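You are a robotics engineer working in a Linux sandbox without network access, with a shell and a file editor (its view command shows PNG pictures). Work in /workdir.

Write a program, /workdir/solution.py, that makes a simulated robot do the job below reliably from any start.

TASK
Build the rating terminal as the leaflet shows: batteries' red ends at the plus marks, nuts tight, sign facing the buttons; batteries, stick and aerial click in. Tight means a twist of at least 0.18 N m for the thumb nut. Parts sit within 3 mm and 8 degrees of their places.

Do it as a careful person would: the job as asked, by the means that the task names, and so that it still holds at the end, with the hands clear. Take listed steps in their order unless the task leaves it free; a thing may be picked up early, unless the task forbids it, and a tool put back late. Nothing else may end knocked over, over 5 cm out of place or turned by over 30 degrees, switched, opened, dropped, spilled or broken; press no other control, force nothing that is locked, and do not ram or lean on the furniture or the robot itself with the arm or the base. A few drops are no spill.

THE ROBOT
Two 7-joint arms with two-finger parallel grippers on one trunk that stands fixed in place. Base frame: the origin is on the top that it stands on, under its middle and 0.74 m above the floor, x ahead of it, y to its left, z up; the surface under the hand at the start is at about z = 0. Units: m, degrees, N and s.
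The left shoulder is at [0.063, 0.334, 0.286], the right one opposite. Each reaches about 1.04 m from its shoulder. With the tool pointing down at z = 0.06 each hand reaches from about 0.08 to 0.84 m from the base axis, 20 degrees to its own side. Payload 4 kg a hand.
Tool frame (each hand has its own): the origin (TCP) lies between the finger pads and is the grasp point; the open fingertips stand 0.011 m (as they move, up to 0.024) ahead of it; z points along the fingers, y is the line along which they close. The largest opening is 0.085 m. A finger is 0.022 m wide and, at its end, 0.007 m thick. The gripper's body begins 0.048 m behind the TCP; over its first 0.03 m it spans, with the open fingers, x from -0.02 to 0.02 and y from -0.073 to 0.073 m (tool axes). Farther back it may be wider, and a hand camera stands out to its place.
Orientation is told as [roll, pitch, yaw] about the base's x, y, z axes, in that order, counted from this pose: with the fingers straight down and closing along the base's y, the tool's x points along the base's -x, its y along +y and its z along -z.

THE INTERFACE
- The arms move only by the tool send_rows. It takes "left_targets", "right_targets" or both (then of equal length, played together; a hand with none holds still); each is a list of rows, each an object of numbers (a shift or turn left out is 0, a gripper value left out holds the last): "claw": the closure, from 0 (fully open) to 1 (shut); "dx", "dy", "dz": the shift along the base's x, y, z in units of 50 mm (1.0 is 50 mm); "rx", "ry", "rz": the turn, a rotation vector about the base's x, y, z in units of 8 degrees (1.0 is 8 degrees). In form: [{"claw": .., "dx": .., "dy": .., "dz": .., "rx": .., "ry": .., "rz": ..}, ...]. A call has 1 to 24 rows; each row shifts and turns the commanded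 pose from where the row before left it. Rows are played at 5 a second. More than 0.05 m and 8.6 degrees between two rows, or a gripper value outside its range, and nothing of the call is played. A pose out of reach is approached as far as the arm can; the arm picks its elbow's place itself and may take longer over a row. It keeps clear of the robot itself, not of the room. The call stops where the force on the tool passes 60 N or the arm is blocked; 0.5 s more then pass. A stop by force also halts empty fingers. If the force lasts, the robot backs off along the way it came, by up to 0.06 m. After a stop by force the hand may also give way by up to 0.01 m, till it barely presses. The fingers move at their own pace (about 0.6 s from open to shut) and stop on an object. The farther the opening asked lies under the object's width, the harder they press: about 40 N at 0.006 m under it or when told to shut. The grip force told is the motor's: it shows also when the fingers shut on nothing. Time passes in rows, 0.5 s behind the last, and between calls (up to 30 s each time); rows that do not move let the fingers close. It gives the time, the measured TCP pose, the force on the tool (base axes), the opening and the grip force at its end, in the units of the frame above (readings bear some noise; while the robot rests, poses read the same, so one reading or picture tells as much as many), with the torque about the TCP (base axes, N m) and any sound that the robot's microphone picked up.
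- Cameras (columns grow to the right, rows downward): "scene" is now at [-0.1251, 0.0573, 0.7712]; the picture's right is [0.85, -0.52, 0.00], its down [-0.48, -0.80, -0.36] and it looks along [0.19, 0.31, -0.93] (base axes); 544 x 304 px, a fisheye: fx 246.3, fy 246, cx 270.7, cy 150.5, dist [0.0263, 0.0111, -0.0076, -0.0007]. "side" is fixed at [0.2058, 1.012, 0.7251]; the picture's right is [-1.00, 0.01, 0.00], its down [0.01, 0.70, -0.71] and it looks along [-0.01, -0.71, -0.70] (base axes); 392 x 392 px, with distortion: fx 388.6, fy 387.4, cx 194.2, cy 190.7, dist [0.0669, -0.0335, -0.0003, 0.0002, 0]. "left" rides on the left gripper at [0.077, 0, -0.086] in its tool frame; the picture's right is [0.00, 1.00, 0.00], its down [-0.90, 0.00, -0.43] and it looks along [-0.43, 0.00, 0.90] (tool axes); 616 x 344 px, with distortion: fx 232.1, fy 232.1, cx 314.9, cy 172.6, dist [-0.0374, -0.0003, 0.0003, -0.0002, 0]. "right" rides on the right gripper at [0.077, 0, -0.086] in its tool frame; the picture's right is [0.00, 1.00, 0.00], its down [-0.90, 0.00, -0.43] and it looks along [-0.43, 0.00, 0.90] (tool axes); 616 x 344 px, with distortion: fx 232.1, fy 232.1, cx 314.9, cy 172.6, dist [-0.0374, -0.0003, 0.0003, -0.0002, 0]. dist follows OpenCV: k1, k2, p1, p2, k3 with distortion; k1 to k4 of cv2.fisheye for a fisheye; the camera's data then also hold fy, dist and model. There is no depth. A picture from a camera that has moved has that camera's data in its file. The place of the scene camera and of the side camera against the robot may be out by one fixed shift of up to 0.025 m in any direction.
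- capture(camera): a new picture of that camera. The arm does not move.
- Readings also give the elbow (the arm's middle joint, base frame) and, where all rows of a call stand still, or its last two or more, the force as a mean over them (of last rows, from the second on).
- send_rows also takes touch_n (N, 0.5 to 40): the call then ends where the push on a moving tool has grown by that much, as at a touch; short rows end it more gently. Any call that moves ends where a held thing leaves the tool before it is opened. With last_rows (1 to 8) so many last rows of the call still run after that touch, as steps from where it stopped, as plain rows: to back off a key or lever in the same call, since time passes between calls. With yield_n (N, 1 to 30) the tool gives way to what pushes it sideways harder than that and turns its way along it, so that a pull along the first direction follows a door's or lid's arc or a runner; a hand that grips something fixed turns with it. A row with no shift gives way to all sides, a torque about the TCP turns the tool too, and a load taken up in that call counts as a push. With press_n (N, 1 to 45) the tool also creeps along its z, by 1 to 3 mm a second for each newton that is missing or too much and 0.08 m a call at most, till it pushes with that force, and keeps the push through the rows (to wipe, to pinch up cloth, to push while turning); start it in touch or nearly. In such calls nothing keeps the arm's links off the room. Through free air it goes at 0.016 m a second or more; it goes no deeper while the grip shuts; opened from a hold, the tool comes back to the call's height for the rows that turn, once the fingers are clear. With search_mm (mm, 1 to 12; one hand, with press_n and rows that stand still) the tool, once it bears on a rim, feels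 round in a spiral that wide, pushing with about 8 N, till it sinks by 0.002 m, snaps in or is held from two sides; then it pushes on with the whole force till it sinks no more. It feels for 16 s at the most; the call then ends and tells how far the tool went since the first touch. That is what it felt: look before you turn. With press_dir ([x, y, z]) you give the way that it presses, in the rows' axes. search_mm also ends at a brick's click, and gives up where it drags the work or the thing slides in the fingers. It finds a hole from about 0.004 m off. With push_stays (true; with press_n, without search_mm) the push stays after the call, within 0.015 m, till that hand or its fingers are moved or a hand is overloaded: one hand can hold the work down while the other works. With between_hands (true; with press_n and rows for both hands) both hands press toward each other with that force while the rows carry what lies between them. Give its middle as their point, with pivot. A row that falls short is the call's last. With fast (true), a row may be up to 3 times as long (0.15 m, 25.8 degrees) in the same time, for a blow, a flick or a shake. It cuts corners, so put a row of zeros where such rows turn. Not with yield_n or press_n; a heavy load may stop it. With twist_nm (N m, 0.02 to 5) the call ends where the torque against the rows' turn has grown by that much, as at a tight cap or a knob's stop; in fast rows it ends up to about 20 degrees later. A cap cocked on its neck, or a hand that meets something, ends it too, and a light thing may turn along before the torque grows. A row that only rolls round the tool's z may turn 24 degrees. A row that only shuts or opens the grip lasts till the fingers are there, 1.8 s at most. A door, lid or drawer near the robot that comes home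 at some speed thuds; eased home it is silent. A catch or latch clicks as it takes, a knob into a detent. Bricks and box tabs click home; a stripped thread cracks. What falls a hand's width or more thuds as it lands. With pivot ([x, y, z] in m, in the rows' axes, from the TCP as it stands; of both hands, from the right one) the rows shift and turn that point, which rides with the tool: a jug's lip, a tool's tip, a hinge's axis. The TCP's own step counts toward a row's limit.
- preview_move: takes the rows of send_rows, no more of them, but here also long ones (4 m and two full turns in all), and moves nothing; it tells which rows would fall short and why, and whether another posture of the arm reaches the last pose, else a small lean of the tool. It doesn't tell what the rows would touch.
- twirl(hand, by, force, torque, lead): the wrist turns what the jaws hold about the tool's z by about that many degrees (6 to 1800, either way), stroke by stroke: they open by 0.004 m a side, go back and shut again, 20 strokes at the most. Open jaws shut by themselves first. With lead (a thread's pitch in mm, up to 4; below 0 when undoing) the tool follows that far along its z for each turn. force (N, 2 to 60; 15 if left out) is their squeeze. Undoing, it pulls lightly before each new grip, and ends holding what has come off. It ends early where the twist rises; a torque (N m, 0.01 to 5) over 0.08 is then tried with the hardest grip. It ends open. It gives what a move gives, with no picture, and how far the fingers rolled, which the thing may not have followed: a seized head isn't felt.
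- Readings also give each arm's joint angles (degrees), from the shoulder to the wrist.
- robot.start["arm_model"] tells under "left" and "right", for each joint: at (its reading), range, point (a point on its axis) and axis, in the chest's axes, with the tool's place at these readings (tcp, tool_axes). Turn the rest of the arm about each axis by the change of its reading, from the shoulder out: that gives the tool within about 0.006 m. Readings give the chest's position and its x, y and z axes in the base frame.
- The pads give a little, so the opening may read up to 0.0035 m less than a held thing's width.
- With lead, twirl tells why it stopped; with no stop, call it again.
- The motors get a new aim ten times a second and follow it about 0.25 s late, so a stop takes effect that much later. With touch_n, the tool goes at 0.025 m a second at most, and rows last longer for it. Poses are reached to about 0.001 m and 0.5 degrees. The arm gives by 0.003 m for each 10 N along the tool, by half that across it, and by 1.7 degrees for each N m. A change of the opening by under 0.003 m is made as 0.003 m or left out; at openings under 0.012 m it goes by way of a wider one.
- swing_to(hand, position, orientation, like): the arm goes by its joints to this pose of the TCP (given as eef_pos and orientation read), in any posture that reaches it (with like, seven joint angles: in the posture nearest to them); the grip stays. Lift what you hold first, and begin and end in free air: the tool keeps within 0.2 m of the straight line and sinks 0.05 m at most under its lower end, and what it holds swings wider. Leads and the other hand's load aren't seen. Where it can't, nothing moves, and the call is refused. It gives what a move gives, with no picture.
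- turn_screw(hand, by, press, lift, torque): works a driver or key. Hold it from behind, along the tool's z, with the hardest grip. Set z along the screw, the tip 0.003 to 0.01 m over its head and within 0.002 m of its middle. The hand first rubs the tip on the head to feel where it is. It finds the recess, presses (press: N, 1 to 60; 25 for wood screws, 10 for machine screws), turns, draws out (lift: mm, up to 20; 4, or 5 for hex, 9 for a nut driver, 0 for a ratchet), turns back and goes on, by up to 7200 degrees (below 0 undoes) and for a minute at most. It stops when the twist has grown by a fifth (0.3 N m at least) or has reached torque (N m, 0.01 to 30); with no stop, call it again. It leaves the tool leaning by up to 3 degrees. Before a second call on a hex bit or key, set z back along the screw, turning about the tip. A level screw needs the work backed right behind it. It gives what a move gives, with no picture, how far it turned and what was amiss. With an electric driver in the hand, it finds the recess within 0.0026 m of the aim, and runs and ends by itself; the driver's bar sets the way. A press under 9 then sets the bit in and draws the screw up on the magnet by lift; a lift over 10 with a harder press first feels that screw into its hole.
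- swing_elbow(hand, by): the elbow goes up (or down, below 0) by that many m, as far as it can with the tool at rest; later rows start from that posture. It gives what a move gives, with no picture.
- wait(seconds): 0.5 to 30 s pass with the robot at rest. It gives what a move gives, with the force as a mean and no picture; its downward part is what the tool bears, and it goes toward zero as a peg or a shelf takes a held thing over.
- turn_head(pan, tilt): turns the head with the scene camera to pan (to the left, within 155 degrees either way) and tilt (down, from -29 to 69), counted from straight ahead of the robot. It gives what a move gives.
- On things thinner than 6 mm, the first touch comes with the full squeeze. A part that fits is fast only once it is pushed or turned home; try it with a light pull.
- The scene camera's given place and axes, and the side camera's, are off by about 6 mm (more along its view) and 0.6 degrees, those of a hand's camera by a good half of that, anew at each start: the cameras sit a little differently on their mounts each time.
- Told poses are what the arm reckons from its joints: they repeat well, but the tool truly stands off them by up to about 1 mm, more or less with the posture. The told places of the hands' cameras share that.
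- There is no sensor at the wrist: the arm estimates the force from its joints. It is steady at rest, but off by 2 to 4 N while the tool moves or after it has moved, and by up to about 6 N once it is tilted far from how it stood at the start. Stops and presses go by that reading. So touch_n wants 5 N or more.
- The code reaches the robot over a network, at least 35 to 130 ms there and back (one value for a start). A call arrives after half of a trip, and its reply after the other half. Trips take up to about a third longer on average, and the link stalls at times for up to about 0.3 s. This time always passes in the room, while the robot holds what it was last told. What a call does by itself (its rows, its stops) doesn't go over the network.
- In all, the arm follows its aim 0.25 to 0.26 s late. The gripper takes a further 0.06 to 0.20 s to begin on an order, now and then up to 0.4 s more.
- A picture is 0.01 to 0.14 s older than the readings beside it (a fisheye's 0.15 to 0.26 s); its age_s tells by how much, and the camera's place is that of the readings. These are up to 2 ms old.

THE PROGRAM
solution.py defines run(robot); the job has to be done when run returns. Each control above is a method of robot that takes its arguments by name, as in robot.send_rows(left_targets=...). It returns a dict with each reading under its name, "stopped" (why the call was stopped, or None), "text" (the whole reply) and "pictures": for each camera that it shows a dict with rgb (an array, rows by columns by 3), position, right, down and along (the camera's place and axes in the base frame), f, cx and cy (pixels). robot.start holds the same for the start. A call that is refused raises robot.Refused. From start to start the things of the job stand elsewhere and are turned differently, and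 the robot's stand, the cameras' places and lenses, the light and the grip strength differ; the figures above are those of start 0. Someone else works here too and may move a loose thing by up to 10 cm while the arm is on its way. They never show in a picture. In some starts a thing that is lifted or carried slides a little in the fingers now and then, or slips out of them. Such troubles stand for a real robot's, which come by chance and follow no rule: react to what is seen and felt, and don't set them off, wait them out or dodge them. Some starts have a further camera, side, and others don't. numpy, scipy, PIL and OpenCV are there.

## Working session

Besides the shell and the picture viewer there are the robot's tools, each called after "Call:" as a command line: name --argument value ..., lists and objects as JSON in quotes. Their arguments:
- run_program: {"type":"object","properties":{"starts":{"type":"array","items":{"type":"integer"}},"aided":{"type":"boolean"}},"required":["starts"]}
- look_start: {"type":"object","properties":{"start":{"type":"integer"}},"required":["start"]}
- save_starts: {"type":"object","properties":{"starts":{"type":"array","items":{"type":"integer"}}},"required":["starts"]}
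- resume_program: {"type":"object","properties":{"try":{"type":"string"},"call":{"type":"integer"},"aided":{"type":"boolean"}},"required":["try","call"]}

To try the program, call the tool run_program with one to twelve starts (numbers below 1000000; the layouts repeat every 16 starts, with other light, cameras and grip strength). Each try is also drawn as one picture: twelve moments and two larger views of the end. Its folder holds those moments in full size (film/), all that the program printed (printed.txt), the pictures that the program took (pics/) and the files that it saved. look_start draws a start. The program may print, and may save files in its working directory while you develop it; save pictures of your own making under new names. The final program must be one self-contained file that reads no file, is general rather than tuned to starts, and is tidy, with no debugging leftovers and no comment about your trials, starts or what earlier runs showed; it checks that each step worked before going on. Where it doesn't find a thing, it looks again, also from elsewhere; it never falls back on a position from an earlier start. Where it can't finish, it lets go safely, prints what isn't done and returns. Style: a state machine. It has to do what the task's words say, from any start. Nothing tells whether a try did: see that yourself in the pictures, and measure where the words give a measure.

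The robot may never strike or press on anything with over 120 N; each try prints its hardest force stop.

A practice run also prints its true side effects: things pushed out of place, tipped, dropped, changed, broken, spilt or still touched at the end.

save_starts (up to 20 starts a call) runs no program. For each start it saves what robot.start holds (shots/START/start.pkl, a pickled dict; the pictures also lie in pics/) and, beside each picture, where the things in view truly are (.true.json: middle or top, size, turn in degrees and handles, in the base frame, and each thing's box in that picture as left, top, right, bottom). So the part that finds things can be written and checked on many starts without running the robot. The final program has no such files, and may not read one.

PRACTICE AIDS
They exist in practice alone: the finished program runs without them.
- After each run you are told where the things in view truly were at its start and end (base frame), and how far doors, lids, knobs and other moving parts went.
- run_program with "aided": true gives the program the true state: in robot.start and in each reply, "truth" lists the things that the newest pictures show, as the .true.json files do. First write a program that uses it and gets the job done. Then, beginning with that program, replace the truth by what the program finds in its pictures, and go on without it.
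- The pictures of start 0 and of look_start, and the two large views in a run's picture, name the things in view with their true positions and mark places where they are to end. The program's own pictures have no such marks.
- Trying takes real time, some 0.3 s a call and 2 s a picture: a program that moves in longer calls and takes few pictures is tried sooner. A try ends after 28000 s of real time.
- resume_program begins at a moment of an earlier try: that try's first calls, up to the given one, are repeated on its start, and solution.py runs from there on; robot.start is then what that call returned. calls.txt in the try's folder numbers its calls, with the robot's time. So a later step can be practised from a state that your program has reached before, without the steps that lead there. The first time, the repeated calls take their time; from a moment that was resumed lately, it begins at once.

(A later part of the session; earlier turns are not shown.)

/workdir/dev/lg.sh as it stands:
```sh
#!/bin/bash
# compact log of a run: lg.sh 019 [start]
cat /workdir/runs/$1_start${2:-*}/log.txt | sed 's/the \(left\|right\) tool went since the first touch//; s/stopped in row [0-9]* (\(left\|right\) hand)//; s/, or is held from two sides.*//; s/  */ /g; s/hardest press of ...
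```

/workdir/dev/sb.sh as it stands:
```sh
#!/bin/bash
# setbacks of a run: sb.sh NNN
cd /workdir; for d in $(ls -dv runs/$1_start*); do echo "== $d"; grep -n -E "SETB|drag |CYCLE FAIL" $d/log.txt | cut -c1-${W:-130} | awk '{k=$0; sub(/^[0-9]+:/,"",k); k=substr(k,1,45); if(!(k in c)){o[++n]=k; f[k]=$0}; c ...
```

Call:
run_program --starts '[64,65,66,67,68,69,70,71]'

```text
start 64: the program ran to its end; ended at 1151 s after 668 calls; force stops 0; side effects: none; picture: runs/042_start64/film.png
truly, at the start (base frame, m): terminal case middle [0.303, 0.271, 0.022], turned -71.0 degrees; switch board middle [0.373, 0.579, 0.02], turned -92.0 degrees; face plate middle [0.183, 0.601, 0.024], turned -153.0 degrees; one-star button middle [0.114, -0.076, 0.015], turned -27.0 degrees; two-star button middle [0.145, 0.188, 0.015], turned 175.0 degrees; three-star button middle [0.215, -0.125, 0.02], turned -90.0 degrees; four-star button middle [0.087, 0.032, 0.015], turned 72.0 degrees; five-star button middle [0.215, -0.025, 0.02], turned -90.0 degrees; counter sign middle [0.38, -0.025, 0.05], turned -90.0 degrees; battery middle [0.138, 0.246, 0.007], turned -24.0 degrees; battery middle [0.397, 0.06, 0.019], turned 98.0 degrees; battery middle [0.194, -0.188, 0.007], turned -90.0 degrees; thumb nut middle [0.281, 0.02, 0.019], turned -9.0 degrees; thumb nut middle [0.296, -0.053, 0.019], turned -127.0 degrees; memory stick middle [0.37, 0.065, 0.025], turned -90.0 degrees; aerial middle [0.37, -0.115, 0.052], turned -90.0 degrees
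truly, at the end (base frame, m): terminal case middle [0.302, 0.271, 0.022], turned -71.0 degrees; switch board middle [0.27, 0.26, 0.018], turned -71.0 degrees; face plate middle [0.301, 0.271, 0.04], turned -71.0 degrees; one-star button middle [0.242, 0.34, 0.032], turned 52.0 degrees; two-star button middle [0.256, 0.3, 0.032], turned 179.0 degrees; three-star button middle [0.27, 0.261, 0.032], turned -11.0 degrees; four-star button middle [0.283, 0.221, 0.032], turned 105.0 degrees; five-star button middle [0.297, 0.181, 0.032], turned -85.0 degrees; counter sign middle [0.345, 0.287, 0.074], turned -71.0 degrees; battery middle [0.314, 0.346, 0.019], turned -71.0 degrees; battery middle [0.336, 0.283, 0.019], turned -72.0 degrees; battery middle [0.358, 0.22, 0.019], turned -72.0 degrees; thumb nut middle [0.373, 0.176, 0.041], turned 18.0 degrees; thumb nut middle [0.299, 0.39, 0.041], turned -127.0 degrees; memory stick middle [0.323, 0.35, 0.06], turned -72.0 degrees; aerial middle [0.366, 0.223, 0.078], turned -56.0 degrees
The terminal is built.
fitted 15 time 1150.9

start 65: the program ran to its end; ended at 1309 s after 780 calls; force stops 0; side effects: none; picture: runs/042_start65/film.png
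truly, at the start (base frame, m): terminal case middle [0.245, 0.266, 0.022], turned -88.0 degrees; switch board middle [0.308, 0.558, 0.02], turned -116.0 degrees; face plate middle [0.203, 0.642, 0.024], turned -112.0 degrees; one-star button middle [0.083, -0.002, 0.015], turned 107.0 degrees; two-star button middle [0.226, 0.083, 0.02], turned -93.0 degrees; three-star button middle [0.101, -0.161, 0.015], turned -85.0 degrees; four-star button middle [0.224, 0.034, 0.02], turned -93.0 degrees; five-star button middle [0.222, -0.016, 0.02], turned -93.0 degrees; counter sign middle [0.386, -0.024, 0.05], turned -93.0 degrees; battery middle [0.122, 0.116, 0.007], turned -52.0 degrees; battery middle [0.455, -0.046, 0.007], turned 30.0 degrees; battery middle [0.345, 0.069, 0.019], turned -97.0 degrees; thumb nut middle [0.296, 0.056, 0.019], turned -142.0 degrees; thumb nut middle [0.232, -0.11, 0.019], turned -101.0 degrees; memory stick middle [0.38, 0.066, 0.025], turned -93.0 degrees; aerial middle [0.372, -0.113, 0.052], turned -93.0 degrees
truly, at the end (base frame, m): terminal case middle [0.254, 0.267, 0.022], turned -94.0 degrees; switch board middle [0.22, 0.269, 0.018], turned -94.0 degrees; face plate middle [0.254, 0.267, 0.04], turned -94.0 degrees; one-star button middle [0.225, 0.353, 0.032], turned 58.0 degrees; two-star button middle [0.222, 0.311, 0.032], turned -96.0 degrees; three-star button middle [0.22, 0.269, 0.032], turned 137.0 degrees; four-star button middle [0.217, 0.228, 0.032], turned -81.0 degrees; five-star button middle [0.214, 0.186, 0.032], turned -82.0 degrees; counter sign middle [0.298, 0.264, 0.073], turned -94.0 degrees; battery middle [0.285, 0.198, 0.019], turned -94.0 degrees; battery middle [0.289, 0.265, 0.019],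 turned -94.0 degrees; battery middle [0.294, 0.332, 0.019], turned -93.0 degrees; thumb nut middle [0.281, 0.152, 0.041], turned 173.0 degrees; thumb nut middle [0.297, 0.377, 0.041], turned 69.0 degrees; memory stick middle [0.305, 0.331, 0.06], turned -94.0 degrees; aerial middle [0.294, 0.196, 0.078], turned -52.0 degrees
The terminal is built.
fitted 15 time 1309.2

start 66: the program ran to its end; ended at 1157 s after 640 calls; force stops 0; side effects: none; picture: runs/042_start66/film.png
truly, at the start (base frame, m): terminal case middle [0.253, 0.193, 0.022], turned 11.0 degrees; switch board middle [0.356, 0.427, 0.02], turned -75.0 degrees; face plate middle [0.227, 0.464, 0.023], turned 107.0 degrees; one-star button middle [0.169, -0.078, 0.015], turned 69.0 degrees; two-star button middle [0.236, -0.061, 0.02], turned -90.0 degrees; three-star button middle [0.196, -0.251, 0.015], turned 166.0 degrees; four-star button middle [0.236, -0.111, 0.02], turned -90.0 degrees; five-star button middle [0.236, -0.161, 0.02], turned -90.0 degrees; counter sign middle [0.401, -0.16, 0.05], turned -90.0 degrees; battery middle [0.128, -0.029, 0.007], turned 24.0 degrees; battery middle [0.117, -0.225, 0.007], turned 34.0 degrees; battery middle [0.353, -0.317, 0.007], turned -18.0 degrees; thumb nut middle [0.344, -0.116, 0.019], turned -90.0 degrees; thumb nut middle [0.305, -0.231, 0.019], turned 25.0 degrees; memory stick middle [0.391, -0.071, 0.025], turned -90.0 degrees; aerial middle [0.391, -0.251, 0.052], turned -90.0 degrees
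truly, at the end (base frame, m): terminal case middle [0.251, 0.183, 0.022], turned 18.0 degrees; switch board middle [0.261, 0.15, 0.018], turned -162.0 degrees; face plate middle [0.251, 0.182, 0.04], turned 18.0 degrees; one-star button middle [0.182, 0.125, 0.032], turned 73.0 degrees; two-star button middle [0.221, 0.138, 0.032], turned -72.0 degrees; three-star button middle [0.261, 0.151, 0.032], turned 157.0 degrees; four-star button middle [0.301, 0.163, 0.032], turned -42.0 degrees; five-star button middle [0.341, 0.176, 0.032], turned -42.0 degrees; counter sign middle [0.236, 0.225, 0.074], turned 18.0 degrees; battery middle [0.176, 0.196, 0.019], turned 17.0 degrees; battery middle [0.304, 0.237, 0.019], turned 19.0 degrees; battery middle [0.24, 0.217, 0.02], turned 18.0 degrees; thumb nut middle [0.132, 0.182, 0.041], turned 18.0 degrees; thumb nut middle [0.348, 0.251, 0.041], turned 105.0 degrees; memory stick middle [0.172, 0.205, 0.06], turned 18.0 degrees; aerial middle [0.3, 0.247, 0.078], turned -56.0 degrees
The terminal is built.
fitted 15 time 1157.1

start 67: the program ran to its end; ended at 1188 s after 691 calls; force stops 0; side effects: none; picture: runs/042_start67/film.png
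truly, at the start (base frame, m): terminal case middle [0.242, 0.405, 0.022], turned -100.0 degrees; switch board middle [0.396, 0.703, 0.02], turned -89.0 degrees; face plate middle [0.209, 0.75, 0.025], turned -172.0 degrees; one-star button middle [0.215, 0.025, 0.02], turned -90.0 degrees; two-star button middle [0.107, 0.253, 0.015], turned 16.0 degrees; three-star button middle [0.088, -0.053, 0.015], turned -139.0 degrees; four-star button middle [0.215, 0.125, 0.02], turned -90.0 degrees; five-star button middle [0.025, 0.151, 0.015], turned 33.0 degrees; counter sign middle [0.38, 0.075, 0.05], turned -90.0 degrees; battery middle [0.412, 0.267, 0.007], turned -107.0 degrees; battery middle [0.368, 0.337, 0.007], turned -83.0 degrees; battery middle [0.452, 0.032, 0.007], turned -25.0 degrees; thumb nut middle [0.323, 0.12, 0.019], turned -90.0 degrees; thumb nut middle [0.326, -0.021, 0.019], turned -106.0 degrees; memory stick middle [0.37, 0.165, 0.025], turned -90.0 degrees; aerial middle [0.37, -0.015, 0.052], turned -90.0 degrees
truly, at the end (base frame, m): terminal case middle [0.241, 0.405, 0.022], turned -100.0 degrees; switch board middle [0.208, 0.411, 0.018], turned -100.0 degrees; face plate middle [0.241, 0.406, 0.04], turned -100.0 degrees; one-star button middle [0.222, 0.494, 0.032], turned 66.0 degrees; two-star button middle [0.215, 0.453, 0.032], turned 127.0 degrees; three-star button middle [0.208, 0.411, 0.032], turned -27.0 degrees; four-star button middle [0.201, 0.37, 0.032], turned -40.0 degrees; five-star button middle [0.194, 0.328, 0.032], turned 54.0 degrees; counter sign middle [0.285, 0.398, 0.073], turned -100.0 degrees; battery middle [0.277, 0.399, 0.019], turned -99.0 degrees; battery middle [0.288, 0.465, 0.019], turned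 -101.0 degrees; battery middle [0.266, 0.333, 0.019], turned -99.0 degrees; thumb nut middle [0.258, 0.288, 0.041], turned -92.0 degrees; thumb nut middle [0.296, 0.511, 0.041], turned -159.0 degrees; memory stick middle [0.298, 0.465, 0.06], turned -100.0 degrees; aerial middle [0.275, 0.332, 0.078], turned -99.0 degrees
The terminal is built.
fitted 15 time 1188.4

start 68: the program ran to its end; ended at 1297 s after 1003 calls; force stops 0; side effects: none; picture: runs/042_start68/film.png
truly, at the start (base frame, m): terminal case middle [0.305, 0.256, 0.022], turned -91.0 degrees; switch board middle [0.361, 0.526, 0.02], turned -87.0 degrees; face plate middle [0.206, 0.604, 0.022], turned 115.0 degrees; one-star button middle [0.042, 0.072, 0.015], turned -179.0 degrees; two-star button middle [0.105, 0.058, 0.015], turned -18.0 degrees; three-star button middle [0.131, -0.147, 0.015], turned 149.0 degrees; four-star button middle [0.215, 0.025, 0.02], turned -90.0 degrees; five-star button middle [0.215, -0.025, 0.02], turned -90.0 degrees; counter sign middle [0.38, -0.025, 0.05], turned -90.0 degrees; battery middle [0.129, 0.229, 0.007], turned 129.0 degrees; battery middle [0.321, -0.211, 0.007], turned 94.0 degrees; battery middle [0.275, 0.052, 0.019], turned 173.0 degrees; thumb nut middle [0.334, 0.05, 0.019], turned 5.0 degrees; thumb nut middle [0.333, -0.108, 0.019], turned 16.0 degrees; memory stick middle [0.37, 0.065, 0.025], turned -90.0 degrees; aerial middle [0.37, -0.115, 0.052], turned -90.0 degrees
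truly, at the end (base frame, m): terminal case middle [0.305, 0.256, 0.022], turned -91.0 degrees; switch board middle [0.271, 0.257, 0.018], turned -91.0 degrees; face plate middle [0.306, 0.257, 0.04], turned -91.0 degrees; one-star button middle [0.272, 0.341, 0.032], turned -90.0 degrees; two-star button middle [0.272, 0.299, 0.032], turned -34.0 degrees; three-star button middle [0.271, 0.257, 0.032], turned 176.0 degrees; four-star button middle [0.271, 0.215, 0.032], turned -76.0 degrees; five-star button middle [0.27, 0.173, 0.032], turned -75.0 degrees; counter sign middle [0.38, -0.025, 0.05], turned -90.0 degrees; battery middle [0.341, 0.189, 0.02], turned -92.0 degrees; battery middle [0.341, 0.256, 0.019], turned -91.0 degrees; battery middle [0.342, 0.323, 0.019], turned -92.0 degrees; thumb nut middle [0.334, 0.05, 0.019], turned 5.0 degrees; thumb nut middle [0.483, -0.128, 0.012], turned 2.0 degrees; memory stick middle [0.37, 0.065, 0.025], turned -90.0 degrees; aerial middle [0.37, -0.115, 0.052], turned -90.0 degrees
Not done: thumb nut, thumb nut, memory stick, aerial, sign (the right arm has no way there).
fitted 10 time 1296.8

start 69: the program ran to its end; ended at 1197 s after 684 calls; force stops 0; side effects: none; picture: runs/042_start69/film.png
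truly, at the start (base frame, m): terminal case middle [0.32, 0.218, 0.022], turned 73.0 degrees; switch board middle [0.348, 0.581, 0.02], turned -76.0 degrees; face plate middle [0.224, 0.551, 0.024], turned -76.0 degrees; one-star button middle [0.215, -0.125, 0.02], turned -90.0 degrees; two-star button middle [0.121, 0.106, 0.015], turned 30.0 degrees; three-star button middle [0.287, -0.288, 0.015], turned -73.0 degrees; four-star button middle [0.173, -0.033, 0.015], turned 96.0 degrees; five-star button middle [0.126, -0.088, 0.015], turned 70.0 degrees; counter sign middle [0.38, -0.075, 0.05], turned -90.0 degrees; battery middle [0.123, -0.212, 0.007], turned 158.0 degrees; battery middle [0.302, 0.021, 0.019], turned 41.0 degrees; battery middle [0.455, -0.143, 0.007], turned 129.0 degrees; thumb nut middle [0.346, -0.056, 0.019], turned 29.0 degrees; thumb nut middle [0.291, -0.222, 0.007], turned -170.0 degrees; memory stick middle [0.37, 0.015, 0.025], turned -90.0 degrees; aerial middle [0.37, -0.165, 0.052], turned -90.0 degrees
truly, at the end (base frame, m): terminal case middle [0.318, 0.22, 0.022], turned 72.0 degrees; switch board middle [0.35, 0.209, 0.018], turned -108.0 degrees; face plate middle [0.319, 0.22, 0.04], turned 72.0 degrees; one-star button middle [0.325, 0.129, 0.032], turned -47.0 degrees; two-star button middle [0.338, 0.169, 0.032], turned 13.0 degrees; three-star button middle [0.351, 0.209, 0.032], turned -45.0 degrees; four-star button middle [0.363, 0.249, 0.032], turned 38.0 degrees; five-star button middle [0.376, 0.289, 0.032], turned -173.0 degrees; counter sign middle [0.275, 0.234, 0.074], turned 72.0 degrees; battery middle [0.283, 0.23, 0.019], turned 72.0 degrees; battery middle [0.263, 0.167, 0.019], turned 73.0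 degrees; battery middle [0.304, 0.294, 0.019], turned 71.0 degrees; thumb nut middle [0.249, 0.123, 0.041], turned -43.0 degrees; thumb nut middle [0.318, 0.338, 0.041], turned 115.0 degrees; memory stick middle [0.254, 0.171, 0.061], turned 73.0 degrees; aerial middle [0.295, 0.297, 0.078], turned -49.0 degrees
The terminal is built.
fitted 15 time 1196.6

start 70: the program ran to its end; ended at 1191 s after 650 calls; force stops 0; side effects: none; picture: runs/042_start70/film.png
truly, at the start (base frame, m): terminal case middle [0.302, 0.067, 0.022], turned 100.0 degrees; switch board middle [0.449, 0.42, 0.02], turned -79.0 degrees; face plate middle [0.267, 0.409, 0.024], turned 180.0 degrees; one-star button middle [0.215, -0.275, 0.02], turned -90.0 degrees; two-star button middle [0.137, 0.013, 0.015], turned -168.0 degrees; three-star button middle [0.046, -0.171, 0.015], turned 70.0 degrees; four-star button middle [0.176, -0.174, 0.015], turned -146.0 degrees; five-star button middle [0.107, -0.162, 0.015], turned -179.0 degrees; counter sign middle [0.38, -0.225, 0.05], turned -90.0 degrees; battery middle [0.3, -0.217, 0.019], turned 179.0 degrees; battery middle [0.316, -0.394, 0.007], turned 1.0 degrees; battery middle [0.444, -0.234, 0.007], turned -124.0 degrees; thumb nut middle [0.271, -0.12, 0.019], turned -106.0 degrees; thumb nut middle [0.315, -0.279, 0.019], turned 135.0 degrees; memory stick middle [0.37, -0.135, 0.025], turned -90.0 degrees; aerial middle [0.37, -0.315, 0.052], turned -90.0 degrees
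truly, at the end (base frame, m): terminal case middle [0.302, 0.067, 0.022], turned 101.0 degrees; switch board middle [0.336, 0.074, 0.018], turned -79.0 degrees; face plate middle [0.302, 0.068, 0.04], turned 101.0 degrees; one-star button middle [0.351, -0.008, 0.032], turned -63.0 degrees; two-star button middle [0.344, 0.033, 0.032], turned 172.0 degrees; three-star button middle [0.336, 0.074, 0.032], turned 170.0 degrees; four-star button middle [0.328, 0.115, 0.032], turned 0.0 degrees; five-star button middle [0.32, 0.157, 0.032], turned -154.0 degrees; counter sign middle [0.258, 0.06, 0.074], turned 101.0 degrees; battery middle [0.279, -0.005, 0.019], turned 102.0 degrees; battery middle [0.267, 0.06, 0.019], turned 101.0 degrees; battery middle [0.254, 0.126, 0.019], turned 101.0 degrees; thumb nut middle [0.245, 0.171, 0.041], turned -154.0 degrees; thumb nut middle [0.288, -0.051, 0.041], turned 156.0 degrees; memory stick middle [0.27, -0.006, 0.06], turned 100.0 degrees; aerial middle [0.245, 0.125, 0.078], turned -19.0 degrees
The terminal is built.
fitted 15 time 1191.3

start 71: the program ran to its end; ended at 1299 s after 754 calls; force stops 0; side effects: none; picture: runs/042_start71/film.png
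truly, at the start (base frame, m): terminal case middle [0.275, 0.289, 0.022], turned 0.0 degrees; switch board middle [0.325, 0.546, 0.02], turned -112.0 degrees; face plate middle [0.208, 0.594, 0.024], turned -112.0 degrees; one-star button middle [0.102, -0.066, 0.015], turned -143.0 degrees; two-star button middle [0.267, 0.084, 0.015], turned 73.0 degrees; three-star button middle [0.091, -0.162, 0.015], turned -67.0 degrees; four-star button middle [0.054, 0.119, 0.015], turned 106.0 degrees; five-star button middle [0.221, -0.054, 0.02], turned -91.0 degrees; counter sign middle [0.386, -0.055, 0.05], turned -91.0 degrees; battery middle [0.236, -0.201, 0.007], turned -6.0 degrees; battery middle [0.455, -0.134, 0.007], turned 93.0 degrees; battery middle [0.481, -0.064, 0.007], turned 105.0 degrees; thumb nut middle [0.33, -0.01, 0.019], turned -91.0 degrees; thumb nut middle [0.356, -0.092, 0.019], turned -15.0 degrees; memory stick middle [0.377, 0.035, 0.025], turned -91.0 degrees; aerial middle [0.376, -0.145, 0.052], turned -91.0 degrees
truly, at the end (base frame, m): terminal case middle [0.314, 0.244, 0.022], turned -24.0 degrees; switch board middle [0.3, 0.213, 0.018], turned 156.0 degrees; face plate middle [0.314, 0.244, 0.04], turned -24.0 degrees; one-star button middle [0.223, 0.247, 0.032], turned 178.0 degrees; two-star button middle [0.262, 0.23, 0.032], turned 9.0 degrees; three-star button middle [0.3, 0.214, 0.032], turned -63.0 degrees; four-star button middle [0.339, 0.197, 0.032], turned 19.0 degrees; five-star button middle [0.377, 0.18, 0.032], turned -69.0 degrees; counter sign middle [0.334, 0.287, 0.074], turned -24.0 degrees; battery middle [0.267, 0.304, 0.019], turned -23.0 degrees; battery middle [0.39, 0.25, 0.019], turned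 -24.0 degrees; battery middle [0.328, 0.277, 0.019], turned -22.0 degrees; thumb nut middle [0.432, 0.232, 0.041], turned -75.0 degrees; thumb nut middle [0.225, 0.323, 0.041], turned -126.0 degrees; memory stick middle [0.271, 0.314, 0.06], turned -24.0 degrees; aerial middle [0.394, 0.259, 0.078], turned -69.0 degrees
The terminal is built.
fitted 15 time 1299.3
```

```bash
cd /workdir; dev/sb.sh 042; grep -l leant runs/042*/*.txt; W=170 dev/lg.sh 042 68 | grep -v "swing\|twirl" | awk '/approach thumb nut/{f=1} f' | head -70
```

```text
== runs/042_start64
== runs/042_start65
1x 55:  !! SETBACK stopped in row 3 (right hand): the held thing left the tool; the commanded pose is now the measured one
1x 69:  !! SETBACK stopped in row 1 (right hand): the held thing left the tool; the commanded pose is now the measured one
1x 135:  !! SETBACK stopped in row 6 (right hand): the held thing left the tool; the commanded pose is now the measured one
1x 297:     drag right [ 9.19 -2.5 ] -6.6 room -0.006 0.013
== runs/042_start66
1x 241:     drag right [ -1.37 -10.02] 7.5 room -0.007 0.015
== runs/042_start67
1x 337:  !! SETBACK the sign is not in its place
== runs/042_start68
3x 263:  !! SETBACK it found no way there; nothing moved
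1x 285:  !! SETBACK the right arm fell short
1x 445:  !! SETBACK the right arm has no way there
== runs/042_start69
== runs/042_start70
1x 168:  !! SETBACK the left arm has no way there
== runs/042_start71
1x 165:  !! SETBACK the left arm has no way there
1x 270:     drag left [ 40.71 -41.96] -25.0 room -0.049 0.016
[450 t=567.0] approach thumb nut 
[459 t=578.7] pick [ 331.75 -107.31 17.99] tip0 
 move right STAGE [156. 232. 12.8] cost 10.4 tilt 45,45 open 38,38 [ 0.66 83.6 135.02 37.69]
 #465 587.0 r 1  z 38.4 F [1.5, 1.6, 1.8] w 0.0245 36.3
 fit#466 held q=0.85 d [ 0.4 -0. -0. ] [ 0.1 0. -0.4]
 fit#469 held q=0.88 d [-0.2 0. -0.2] [ 0.1 -0.8 -0.2]
[473 t=596.4] set_down 
 fit#474 held q=0.88 d [0. 0. 0.1] [-0. 0.3 0.1]
 #476 601.5 r 24 touch_n: 6 z 25.3 F [2.2, -0.4, 2.7] w 0.0239 35.7 : TOUCH
 #477 602.5 r 2 press_n: 5 z 24.9 F [3.0, -0.3, 4.4] w 0.0239 35.6
[480 t=606.2] approach thumb nut 
[487 t=612.8] pick [156.05 232.75 11.4 ] tip89 
 move right STAGE [156. 232. 12.8] cost 2.5 tilt 1,0 open 38,38 [ 0.57 49.22 99.46 0. ]
 !! SETBACK it found no way there; nothing moved
[489 t=616.3] recover 
 #490 617.2 r 4  z 86.9 F [0.3, 1.4, -0.2] w 0.0373 0.1 right hand out of reach, approached as far as the arm can: row 1 (row 1: the arm would meet the other arm; short b
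[490 t=617.2] approach thumb nut 
 !! SETBACK it found no way there; nothing moved
[492 t=619.1] recover 
 #493 619.9 r 4  z 86.9 F [0.4, 1.2, -0.3] w 0.04 0.1 right hand out of reach, approached as far as the arm can: row 1 (row 1: the arm would meet the other arm; short by 
[493 t=619.9] approach thumb nut 
 !! SETBACK it found no way there; nothing moved
[495 t=621.4] recover 
 #496 622.2 r 4  z 86.9 F [0.2, 1.4, -0.3] w 0.04 0.1 right hand out of reach, approached as far as the arm can: row 1 (row 1: the arm would meet the other arm; short by 
[496 t=622.2] approach thumb nut 
[505 t=631.2] pick [156.35 232.54 12.57] tip90 
 move right STAGE [156. 232. 12.8] cost 2.7 tilt 0,0 open 38,38 [ 0.57 49.22 99.46 0. ]
 #511 639.6 r 1  z 31.8 F [1.0, 0.6, 0.5] w 0.0239 35.9
 fit#512 held q=0.95 d [ 0.5 -0. 0. ] [-0. -1.1 -0.3]
 fit#515 held q=0.95 d [-0. -0. -0.] [-0. -0.4 0.3]
 #518 649.9 r 9  z 111.2 F [1.1, 0.7, -1.2] w 0.0239 35.8 right hand out of reach, approached as far as the arm can: row 7 (row 7: the arm would meet the other arm; short
 !! SETBACK the right arm fell short
[518 t=649.9] recover 
 #519 651.4 r wait seconds: 1 z 110.8 F [1.0, 0.8, -1.4] w 0.0239 36.1
 #520 652.2 r 4  z 115.9 F [0.4, 0.6, -1.1] w 0.0239 35.3 right hand out of reach, approached as far as the arm can: row 1 (row 1: the arm would meet the other arm; short
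 #521 652.9 r 5  z 115.6 F [0.3, 0.6, -1.0] w 0.0239 35.8 right hand out of reach, approached as far as the arm can: row 1 (row 1: the arm would meet the other arm; short
 fit#523 held q=0.95 d [-0. 0. -0.] [ 0. -0. 0.1]
[525 t=663.1] set_down 
 fit#526 held q=0.96 d [0. 0. 0.] [ 0. 0.1 -0.2]
 #528 668.0 r 24 touch_n: 6 z 32.0 F [1.0, -0.8, -0.2] w 0.0239 36.1 : TOUCH
 #529 668.9 r 2 press_n: 5 z 31.9 F [-1.0, -2.2, 8.0] w 0.0239 36.0
[533 t=673.7] approach thumb nut 
[544 t=689.6] pick [ 481.09 -127.92 12.41] tip89 
 move right STAGE [ 480. -128. 12.8] cost 3.8 tilt 15,15 open 26,26 [ 0.44 29.62 100.86 30.3 ]
 #550 696.9 r 1  z 32.5 F [1.0, -1.1, -0.8] w 0.014 35.6
 fit#551 held q=0.51 d [ 0.6 -0.4 -0. ] [-0.6 -0. 0.6]
 fit#551 held q=0.79 d [ 1.1 -0.1 1. ] [-4.1 -5.5 0.2]
 fit#554 held q=0.90 d [-0. -0.2 -0.2] [ 0.2 -0. -0.6]
[561 t=710.7] set_down 
 fit#562 held q=0.94 d [0.1 0.2 0.6] [-0.2 -0. -0.9]
 #564 715.7 r 24 touch_n: 6 z 32.6 F [0.3, 0.0, 0.3] w 0.014 35.6 : TOUCH
 #565 716.7 r 2 press_n: 5 z 32.6 F [-1.4, -0.9, 6.6] w 0.014 35.3
[569 t=721.3] approach thumb nut 
[585 t=739.2] pick [ 479.5 -130.67 11.49] tip90 
 move right STAGE [ 480. -128. 12.8] cost 3.9 tilt 30,0 open 26,26 [ 0.47 35.63 -115.69 0. ]
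 #596 757.8 r 1  z 29.1 F [1.1, -1.1, -0.6] w 0.014 35.8
 fit#597 held q=0.67 d [ 0.7 -0.5 0. ] [-0.7 0. -0.2]
 fit#600 held q=0.90 d [ 0. -0.1 0.3] [-0.1 -0. -0.1]
[603 t=766.3] set_down 
 fit#604 held q=0.82 d [-0. -0.1 0.2] [-0.1 -0. -0.2]
 #606 771.4 r 24 touch_n: 6 z 33.1 F [0.7, -0.2, -0.1] w 0.014 36.4 : TOUCH
 #607 772.3 r 2 press_n: 5 z 33.1 F [-0.9, -0.9, 6.3] w 0.014 35.9
[611 t=776.9] approach thumb nut 
[623 t=787.5] pick [ 479.7 -130.48 12.59] tip90 
 move right STAGE [ 480. -128. 12.8] cost 4.5 tilt 15,15 open 26,26 [ 0.44 29.62 -79.14 30.3 ]
 #632 803.1 r 1  z 32.6 F [0.7, -0.2, 0.8] w 0.014 35.7
 fit#633 held q=0.91 d [0.1 0.5 0. ] [0.7 0. 0.5]
 fit#636 held q=0.94 d [-0. 0. 0.2] [0.2 0. 0. ]
[640 t=813.6] set_down 
 fit#641 held q=0.94 d [-0.1 -0. 0.1] [ 0.2 0. -0. ]
```

```bash
cd /workdir; cat src/30_arm.py
```

```text
# --------------------------------------------------------------------------- the arms

UPPER_ARM, FOREARM, WRIST = 0.4208, 0.3143, 0.3095


class Setback(Exception):
    """A move or a step did not turn out as planned."""


class NoWay(Setback):
    """An arm cannot get to where it should go."""


class NoGrasp(Setback):
    """No grasp fits around a part where it lies."""


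class Stuck(Setback):
    """A part stands in its seat but does not go home."""


def pointing(position, yaw, pitch=0):
    """A tool pose that points down, turned by yaw and pitched about its closing axis."""
    return level(*position, yaw) @ frame(TOOL_DOWN) @ turn(EY, pitch)


def heading(T):
    """A tool's orientation as its yaw (degrees) and the rotation vector that tips it from upright."""
    attitude = Rotation.from_matrix(T[:3, :3] @ TOOL_DOWN)
    yaw = np.degrees(2 * np.arctan2(*attitude.as_quat()[2:]))
    return yaw, (Rotation.from_euler("z", -yaw, degrees=True) * attitude).as_rotvec()


def between(A, B, step=0.04, degrees=8.0):
    """Poses on the straight way from A (left out) to B."""
    far, turned = apart(A, B)
    count = max(1, int(np.ceil(max(far / step, turned / degrees) - 1e-6)))
    spin = to_twist(inverse(A) @ B)[3:]
    return [moved(A @ from_twist(np.r_[0, 0, 0, spin * t]), (B[:3, 3] - A[:3, 3]) * t) for t in np.arange(1, count + 1) / count]


def row(A, B):
    step = (B[:3, 3] - A[:3, 3]) / 0.05
    spin = Rotation.from_matrix(B[:3, :3] @ A[:3, :3].T).as_rotvec(degrees=True) / 8
    return dict(zip(("dx", "dy", "dz", "rx", "ry", "rz"), np.r_[step, spin].tolist()))


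def arch(start, goal, height, bulge, spin, timing):
    """A way that rises to height, crosses over with a bulge away from the robot and sinks to the goal.

    It turns by spin degrees; timing is the share of the crossing at which it does so, or None for all along.
    """
    (yaw, tipped), (_, tipped_at_goal) = heading(start), heading(goal)
    a, b = (np.r_[T[:2, 3], max(T[2, 3], height)] for T in (start, goal))
    keys = np.array([(0, 0), (1, 1)] if timing is None else [(0, 0), (timing, 0), (timing, 1), (1, 1)], float)
    sway = np.degrees(length(tipped_at_goal - tipped))
    poses = [start]
    for first, last in zip(keys, keys[1:]):
        crossed, turned = last - first
        count = int(np.ceil(max(crossed * (length(b - a) + 2 * bulge) / 0.036, np.hypot(turned * spin, crossed * sway) / 7.6)))
        for t, u in np.linspace(first, last, count + 1):
            attitude = turn(EZ, yaw + u * spin) @ from_twist(np.r_[0, 0, 0, tipped + t * (tipped_at_goal - tipped)])
            poses.append(moved(attitude @ frame(TOOL_DOWN), a + t * (b - a) + np.sin(np.pi * t) * bulge * EX))
    way = [start]
    for pose in poses[1:] + [goal]:
        if np.abs(pose - way[-1]).max() > 1e-5:
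            way += between(way[-1], pose, 0.045, 8.3)
    return way


class Linkage:
    """An arm's chain of joints. It foresees the postures that a way leads to: the arm follows with the least motion."""

    def __init__(self, model, chest):
        self.points = np.vstack([model["point"], model["tcp"]]) + chest
        self.axes, self.at, self.attitude = unit(model["axis"]), np.array(model["at"]), np.array(model["tool_axes"]).T
        self.ends = np.minimum(np.abs(model["range"]).max(1), (180, 180, 120, 180, 120, 180, 180))

    def chain(self, postures):
        """For rows of joint angles: the places of the joints and the TCP, the tool's attitude, and the Jacobian."""
        own = Rotation.from_rotvec(((postures - self.at).T[..., None] * self.axes[:, None]).reshape(-1, 3), degrees=True)
        turns = np.array(list(itertools.accumulate(own.as_matrix().reshape(7, -1, 3, 3), np.matmul)))
        links = np.einsum("knij,kj->nki", turns, np.diff(self.points, axis=0))
        points = self.points[0] + np.pad(links.cumsum(1), ((0, 0), (1, 0), (0, 0)))
        hinges = np.einsum("knij,kj->nki", turns, self.axes)
        jacobian = np.concatenate([np.cross(hinges, points[:, -1:] - points[:, :-1]), hinges], 2).swapaxes(1, 2)
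        return points, turns[-1] @ self.attitude, jacobian

    def toward(self, postures, pose):
        points, attitudes, J = self.chain(postures)
        miss = np.c_[pose[:3, 3] - points[:, -1], Rotation.from_matrix(pose[:3, :3] @ attitudes.swapaxes(1, 2)).as_rotvec()]
        motion = J.swapaxes(1, 2) @ np.linalg.solve(J @ J.swapaxes(1, 2) + 1e-5 * np.eye(6), miss[..., None])
        return postures + np.degrees(motion[..., 0])

    def swivels(self, posture, pose, count):
        """Postures that keep the tool at its pose, in order: count small steps to either side of the given one."""
        found = collections.deque([np.array(posture)])
        for side, add in ((-1, found.appendleft), (1, found.append)):
            posture = found[-1]
            free = side * np.linalg.svd(self.chain(posture[None])[2][0])[2][-1]
            for _ in range(count):
                onward = np.linalg.svd(self.chain(posture[None])[2][0])[2][-1]
                free = onward * np.sign(onward @ free)
                posture = self.toward(posture[None] + 6 * free, pose)[0]
                add(posture)
        return np.array(found)

    def unease(self, postures, bodies):
        """For each posture: how near it is to the joints' ends or its elbow to a body (1 is too near), and how askew it is."""
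        elbows = self.chain(postures)[0][:, 3]
        gaps = np.min([shape.gap(carry(inverse(T), elbows)) for shape, T in bodies], 0)
        spare = np.delete(self.ends - np.abs(postures), 3, 1).min(1)
        return np.maximum(np.maximum((0.13 - gaps) / 0.065, (30 - spare) / 28), 0), np.abs(postures[:, 2]) / 55


class Arm:
    """One arm with its gripper and hand camera. Poses are corrected by what that camera has shown."""

    def __init__(self, robot, readings, side):
        self.robot, self.readings, self.side = robot, readings, side
        self.sign = 1 if side == "left" else -1
        self.shoulder = np.array([0.06, 0.33 * self.sign, 0.2858])
        self.linkage = Linkage(readings["arm_model"][side], readings["chest position"])
        self.mount, self.offset, self.bias = NOMINAL_MOUNT, np.zeros(3), np.zeros(3)
        self.aim = self.parking = self.pose
        self.other, self.clicked, self.barred = None, False, []

    def read(self, name):
        return self.readings[f"{self.side}_{name}"]

    @property
    def pose(self):
        attitude = Rotation.from_euler("xyz", self.read("orientation"), degrees=True).as_matrix()
        return frame(attitude @ TOOL_DOWN, self.read("eef_pos") + self.bias)

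    @property
    def width(self):
        return float(np.clip(self.read("grip_width"), 0, FULL_OPENING + 0.0003))

    @property
    def force(self):
        return np.array(self.read("wrist_force"))

    @property
    def bodies(self):
        """Rough stand-ins for the hand and the elbow, as seen by the other arm."""
        hand = Shape([rod(0, 0, 100, -420, 25, UNSEEN, None)])
        return [(hand, self.pose), (Shape([rod(0, 0, 70, -70, 70, UNSEEN, None)]), frame(None, self.read("elbow")))]

    def postures(self, poses):
        """For each pose: how far the wrist is from the shoulder, how it is bent, how the hand is rolled and the forearm twisted."""
        poses = np.asarray(poses)
        fingers = poses[:, :3, 2]
        wrist = poses[:, :3, 3] - WRIST * fingers - self.shoulder
        span = lengths(wrist)
        sag = np.arccos(np.clip((span ** 2 + FOREARM ** 2 - UPPER_ARM ** 2) / (2 * span * FOREARM), -1, 1))
        slope = (np.arcsin(wrist[:, 2] / span) - sag)[:, None]
        forearm = np.cos(slope) * unit(wrist * (1, 1, 0)) + np.sin(slope) * EZ
        hinge = np.cross(forearm, fingers)
        bend = np.arctan2(lengths(hinge), (forearm * fingers).sum(1))
        roll = np.arctan2((hinge * poses[:, :3, 0]).sum(1), -(hinge * poses[:, :3, 1]).sum(1))
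        twist = np.arccos(np.clip((unit(hinge) * unit(np.cross(EZ, wrist))).sum(1), -1, 1))
        return span, np.degrees(bend), np.degrees(roll), np.degrees(twist)

    def strain(self, poses):
        """For each pose: 0 if it is reached with ease, more near the arm's limits, infinite beyond them."""
        span, bend, roll, twist = self.postures(poses)
        nearness = np.stack([(0.275 - span) / 0.03, (span - 0.69) / 0.032, (bend - 100) / 12, (20 - bend) / 17,
                             (np.abs(roll) - 135) / 38, (twist - 45) / 45])
        return np.where(nearness.max(0) > 1, np.inf, (np.maximum(nearness, 0) ** 2).sum(0))

    def crowded(self, poses):
        """For each pose: what it costs that it is near the other hand's parking place."""
        gaps = np.min([lengths((poses[:, :3, 3] - back * poses[:, :3, 2] - self.other.parking[:3, 3])[:, :2]) for back in (0, WRIST)], 0)
        return np.where(gaps < 0.21, np.inf, (np.maximum(0.3 - gaps, 0) / 0.05) ** 2)

    def balks(self, poses):
        """For each pose: how often there was no way to one like it."""
        return sum((lengths((poses - T)[:, :3, 3]) < 0.09) & (np.abs(poses - T)[:, :3, :3].max((1, 2)) < 0.4) for T in self.barred)

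    def take(self, reply):
        self.readings.update({name: value for name, value in reply.items() if name != "pictures"})
        self.clicked |= any(line.startswith("heard") and ("snap" in line or "click" in line) for line in reply["text"].splitlines())
        return reply["stopped"]

    def rows(self, poses):
        return [row(A, B) for A, B in zip([self.aim] + poses, poses)]

    def play(self, poses, **options):
        """Runs through the poses; gives the reason if the robot stopped short of the last."""
        for first in range(0, len(poses), 24):
            part = poses[first:first + 24]
            stopped = self.take(self.robot.send_rows(**{f"{self.side}_targets": self.rows(part)}, **options))
            self.aim = self.pose if stopped or "press_n" in options else part[-1]
            if stopped:
                return stopped
        return None

    def follow(self, way):
        """Goes a way through free air, and makes up for a shortfall at its end."""
        for _ in range(3):
            stopped = self.play(way)
            far, turned = apart(self.pose, way[-1])
            if not stopped and far < 2.5 * MM and turned < 1.5:
                return
            self.aim = self.pose
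            if stopped or far > 0.04 or length(self.force) > 12:
                break
            way = between(self.aim, way[-1])
        if not stopped or "blocked" in stopped:
            self.barred.append(way[-1])
        raise Setback(stopped) if stopped else NoWay(f"the {self.side} arm fell short")

    def line(self, goal, step=0.03):
        self.follow(between(self.aim, goal, step))

    def feel(self, goal, step, newtons):
        """Goes slowly toward the goal; tells whether the hand met something."""
        return bool(self.play(between(self.aim, goal, step), touch_n=newtons))

    def skim(self, width):
        """Feels for the table, and takes the height at which the closing fingertips will touch it at that opening."""
        self.feel(moved(self.aim, -0.012 * EZ), MM, 6)
        self.line(moved(self.aim, (fingertip(self.width) - fingertip(width)) * self.aim[2, 2] * EZ))

    def press(self, newtons, rows=5, **options):
        self.play([self.aim] * rows, press_n=newtons, press_dir=[0, 0, -1], **options)

    def press_to_click(self):
        """Presses ever harder until something clicks, and eases off."""
        for newtons in (25, 36, 45):
            if not self.clicked:
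                self.press(newtons)
        for _ in range(4):
            if not self.clicked and self.force[2] < 51:
                self.play([moved(self.aim, -MM * EZ)])
        self.aim = self.pose
        self.ease()

    def ease(self):
        """Takes the push off what the hand bears on."""
        for _ in range(6):
            if self.force[2] < 6:
                break
            self.play([moved(self.aim, (self.force[2] - 2) / 3 * MM * EZ)])
            self.aim = self.pose

    def grip(self, width):
        claw = float(np.clip(1 - width / FULL_OPENING, 0, 1))
        self.take(self.robot.send_rows(**{f"{self.side}_targets": [{"claw": claw}]}))

    def twirl(self, degrees, pitch, torque):
        """Screws what is between the fingers; gives how far they rolled, and the reason if they stopped short."""
        reply = self.robot.twirl(hand=self.side, by=float(degrees), force=25, torque=torque, lead=float(np.copysign(pitch, degrees)))
        stopped = self.take(reply)
        self.aim = self.pose
        return reply["fingers rolled"], stopped

    def wrench(self, degrees):
        """Turns what is between the fingers a little; gives the twist that it bore, by what letting go takes off."""
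        opening, twists = self.width, []
        if self.read("joint angles")[-1] > 130:
            self.line(self.aim @ turn(EZ, -40))
        self.grip(0)
        self.play([self.aim @ turn(EZ, degrees)])
        for width in (0, opening):
            twists.append(self.read("torque")[2])
            self.grip(width)
        return np.mean(twists) - self.read("torque")[2]

    def swing(self, goal, posture):
        orientation = Rotation.from_matrix(goal[:3, :3] @ TOOL_DOWN).as_euler("xyz", degrees=True)
        self.take(self.robot.swing_to(hand=self.side, position=(goal[:3, 3] - self.bias).tolist(),
                                      orientation=orientation.tolist(), like=np.array(posture, float).tolist()))
        self.aim = self.pose

    def untangle(self, goal):
        """Rises and goes to the goal by the joints, which brings them back from their ends."""
        self.play(between(self.aim, moved(self.aim, max(0, 0.28 - self.aim[2, 3]) * EZ), 0.03))
        self.swing(goal, (0, 10, 0, 100, 0, 70, 0))

    def look(self):
        reply = self.robot.capture(camera=self.side)
        self.take(reply)
        view = View(reply["pictures"][self.side], self.mount, self.width, self.offset)
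        self.bias = self.bias + view.tool[:3, 3] - self.pose[:3, 3]
        self.aim = moved(self.aim, 0.6 * (view.tool[:3, 3] - self.aim[:3, 3]))
        return view

    def can_follow(self, way):
        """Asks the robot whether it can go this way without meeting itself."""
        stride = int(np.ceil(len(way) / 24))
        rows = self.rows(way[::-1][::stride][::-1])
        return "every row is in reach" in self.robot.preview_move(**{f"{self.side}_targets": rows})["text"]

    def ways(self, start, goal, balls, bodies):
        """Ways from start to goal that the arm reaches and that keep clear of the bodies: the roomy and low ones first."""
        at_ends = clearance([start, goal], balls, bodies, 0.02) - 0.002
        rooms = [0.015, 0.002] + [at_ends] * (at_ends < 0.002)
        spin = wrap(heading(goal)[0] - heading(start)[0])
        for room, height, bulge, timing in itertools.product(rooms, (0, 0.11, 0.15, 0.2, 0.27, 0.36), (0, 0.07, 0.15), (None, 0.5, 0, 1)):
            if 0 < height < min(start[2, 3], goal[2, 3]):
                continue
            for degrees in (spin, spin - np.copysign(360, spin)):
                way, least = arch(start, goal, height, bulge, degrees, timing), min(room, at_ends)
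                out_of_reach = np.isinf(self.strain(way))
                strays = out_of_reach[np.argmin(out_of_reach):].any()
                if strays or np.abs(np.diff(self.postures(way)[2])).max(initial=0) > 60 or clearance(way, balls, bodies, least) < least:
                    continue
                crossing = [pose for A, B in zip(way, way[1:]) for pose in between(A, B, 0.02, 5)
                            if all(length((pose - end)[:2, 3]) > 0.02 or apart(pose, end)[1] > 12 for end in (start, goal))]
                if not crossing or clearance(crossing, balls, bodies, room) >= room:
                    yield way[1:] or way

    def set_elbow(self, way, bodies, now=24):
        """Swivels the elbow to where it will fare best along the way; tells whether it will do there."""
        pose, furniture = self.aim, [bodies[index] for index in unseen(bodies)]
        starts = self.linkage.swivels(self.read("joint angles"), pose, now)
        courses = np.array(list(itertools.accumulate(way, self.linkage.toward, initial=starts)))
        near, askew = (values.reshape(courses.shape[:2]) for values in self.linkage.unease(courses.reshape(-1, 7), furniture))
        on_the_swivel = np.r_[np.maximum.accumulate(near[0, now::-1])[:0:-1], np.maximum.accumulate(near[0, now:])]
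        effort = np.abs(np.arange(len(starts)) - now)
        costs = 3 * near.max(0) ** 2 + (3 * near ** 2 + askew ** 2).mean(0) + askew[-1] ** 2 + 0.3 * (effort > 0) + 0.02 * effort
        costs[np.maximum(on_the_swivel, near.max(0)) > max(1, near[0, now] + 0.02)] = np.inf
        best = costs.argmin()
        if np.isinf(costs[best]):
            return False
        for index in np.linspace(now, best, 1 + (effort[best] + 3) // 4)[1:]:
            self.swing(pose, starts[round(index)])
        return np.isfinite(costs[lengths(starts - self.read("joint angles")).argmin()])

    def travel(self, goal, bodies, load=np.zeros((0, 4)), onward=()):
        """Goes to the goal through free air, provided that it could go on from there through `onward`."""
        balls = np.concatenate([hand_balls(round(self.width, 3)), load])
        for way in itertools.islice(self.ways(self.aim, goal, balls, bodies), 0, 13, 4):
            if self.set_elbow(way + list(onward), bodies) and self.can_follow(way + list(onward)):
                self.follow(way)
                return
        self.barred.append(goal)
        raise NoWay(f"the {self.side} arm has no way there")
```

```bash
cd /workdir; W=250 dev/lg.sh 042 68 | grep -v "twirl" | sed -n 232,268p; grep -E "^(48[0-9]|49[0-6]) " runs/042_start68/elbow.txt | cut -c1-220
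```

```text
 move left seat cost 0.2 tilt 5,0 open 30,30 [ 0.31 21.23 -76.33 0. ]
 #431 544.7 l 1  z 44.7 F [0.7, 2.4, -1.0] w 0.018 36.0
 fit#432 held q=0.85 d [-0.1 -0. -0. ] [ 0.3 -0.1 -0.1]
 fit#435 held q=0.86 d [ 0. -0. -0.] [-0. 0. -0.]
 #436 swing l [-52. 21. 23. 131. -17. 34. -26.] [ 0. -0. -0. -0. 0. 0. -0.] [ 0. 0.1 -0.2]
 #437 swing l [-43. 23. 34. 132. -24. 36. -18.] [ 0. -0. -0. -0. 1. 0. -1.] [0. 0.1 0.6]
 fit#441 held q=0.92 d [ 0. 0. -0.1] [0. 0. 0.]
 fit#441 guide q=0.88 d [ 0.1 0. -0. ] [ 0. -0. -0.1]
 #443 559.1 l 4 touch_n: 9 z 87.9 F [1.4, 2.1, -2.3] w 0.018 36.2
 fit#444 guide q=0.85 d [-0.1 0. -0. ] [-0. -0. 0.]
 #446 561.0 l 2 touch_n: 9 z 82.4 F [-1.0, 1.7, -3.6] w 0.018 36.1
[446 t=561.0] insert short 20.9
 #447 565.0 l 17 touch_n: 6 z 61.5 F [-0.6, 1.2, 0.3] w 0.018 35.9 : TOUCH
[447 t=565.0] release short -0.0
 fit#450 seat q=0.98 d [ 0.7 -0.3 -0.6] [-0. -0.2 0.3]
[450 t=567.0] approach thumb nut 
[459 t=578.7] pick [ 331.75 -107.31 17.99] tip0 
 move right STAGE [156. 232. 12.8] cost 10.4 tilt 45,45 open 38,38 [ 0.66 83.6 135.02 37.69]
 #465 587.0 r 1  z 38.4 F [1.5, 1.6, 1.8] w 0.0245 36.3
 fit#466 held q=0.85 d [ 0.4 -0. -0. ] [ 0.1 0. -0.4]
 fit#469 held q=0.88 d [-0.2 0. -0.2] [ 0.1 -0.8 -0.2]
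 #470 swing r [ 72. 44. 0. 111. 41. 62. 24.] [-1. -0. -1. -0. 0. 1. -0.] [-0. -0.2 0.2]
 #471 swing r [ 83. 44. 16. 111. 32. 56. 33.] [-1. -0. -2. -0. 1. 1. -1.] [-0.2 0.2 0.1]
[473 t=596.4] set_down 
 fit#474 held q=0.88 d [0. 0. 0.1] [-0. 0.3 0.1]
 #476 601.5 r 24 touch_n: 6 z 25.3 F [2.2, -0.4, 2.7] w 0.0239 35.7 : TOUCH
 #477 602.5 r 2 press_n: 5 z 24.9 F [3.0, -0.3, 4.4] w 0.0239 35.6
[480 t=606.2] approach thumb nut 
[487 t=612.8] pick [156.05 232.75 11.4 ] tip89 
 move right STAGE [156. 232. 12.8] cost 2.5 tilt 1,0 open 38,38 [ 0.57 49.22 99.46 0. ]
 REFUSED swing_to it found no way there; nothing moved
 !! SETBACK it found no way there; nothing moved
[489 t=616.3] recover 
 #490 617.2 r 4  z 86.9 F [0.3, 1.4, -0.2] w 0.0373 0.1 right hand out of reach, approached as far as the arm can: row 1 (row 1: the arm would meet the other arm; short by 0.01 m and 0.0 degrees)
[490 t=617.2] approach thumb nut 
 REFUSED swing_to it found no way there; nothing moved
 !! SETBACK it found no way there; nothing moved
480 send_rows ('l', [0.1002, 0.3841, 0.7011], [-48.6, 9.0, 15.4, 92.6, -2.2, 78.7, 4.5]) ('r', [0.344, -0.051, 0.422], [45.5, 71.6, -37.9, 53.6, -5.1, 80.6, 115.3])
481 send_rows ('l', [0.1002, 0.3841, 0.7011], [-48.6, 9.0, 15.4, 92.6, -2.2, 78.7, 4.5]) ('r', [0.344, -0.051, 0.422], [45.5, 71.7, -37.9, 53.4, -5.1, 80.8, 115.3])
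483 send_rows ('l', [0.1002, 0.3841, 0.7011], [-48.6, 8.9, 15.4, 92.6, -2.2, 78.7, 4.5]) ('r', [0.1359, -0.039, 0.5799], [76.3, 45.6, 7.2, 70.8, -5.8, 62.7, 21.5])
486 send_rows ('l', [0.1002, 0.3841, 0.7011], [-48.6, 9.0, 15.4, 92.6, -2.2, 78.7, 4.5]) ('r', [0.0989, -0.0268, 0.5751], [83.8, 46.5, 6.6, 78.4, -5.5, 54.2, 14.2])
488 send_rows ('l', [0.1002, 0.3841, 0.7011], [-48.6, 9.0, 15.4, 92.6, -2.2, 78.7, 4.5]) ('r', [0.0989, -0.0268, 0.5751], [83.7, 46.5, 6.5, 78.4, -5.5, 54.2, 14.3])
490 send_rows ('l', [0.1002, 0.3841, 0.7011], [-48.6, 9.0, 15.4, 92.6, -2.2, 78.7, 4.5]) ('r', [0.0989, -0.0268, 0.5751], [83.7, 46.5, 6.5, 78.4, -5.5, 54.2, 14.3])
491 send_rows ('l', [0.1002, 0.3841, 0.7011], [-48.6, 9.0, 15.4, 92.6, -2.2, 78.7, 4.5]) ('r', [0.0989, -0.0268, 0.5751], [83.7, 46.5, 6.5, 78.4, -5.5, 54.2, 14.3])
493 send_rows ('l', [0.1002, 0.3841, 0.7011], [-48.6, 9.0, 15.4, 92.6, -2.2, 78.7, 4.5]) ('r', [0.0989, -0.0268, 0.5751], [83.7, 46.5, 6.5, 78.4, -5.5, 54.2, 14.3])
494 send_rows ('l', [0.1002, 0.3841, 0.7011], [-48.6, 9.0, 15.4, 92.6, -2.2, 78.7, 4.5]) ('r', [0.0989, -0.0268, 0.5751], [83.7, 46.5, 6.5, 78.4, -5.5, 54.2, 14.3])
496 send_rows ('l', [0.1002, 0.3841, 0.7011], [-48.6, 9.0, 15.4, 92.6, -2.2, 78.7, 4.5]) ('r', [0.0989, -0.0268, 0.5751], [83.7, 46.5, 6.5, 78.4, -5.5, 54.2, 14.3])
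```

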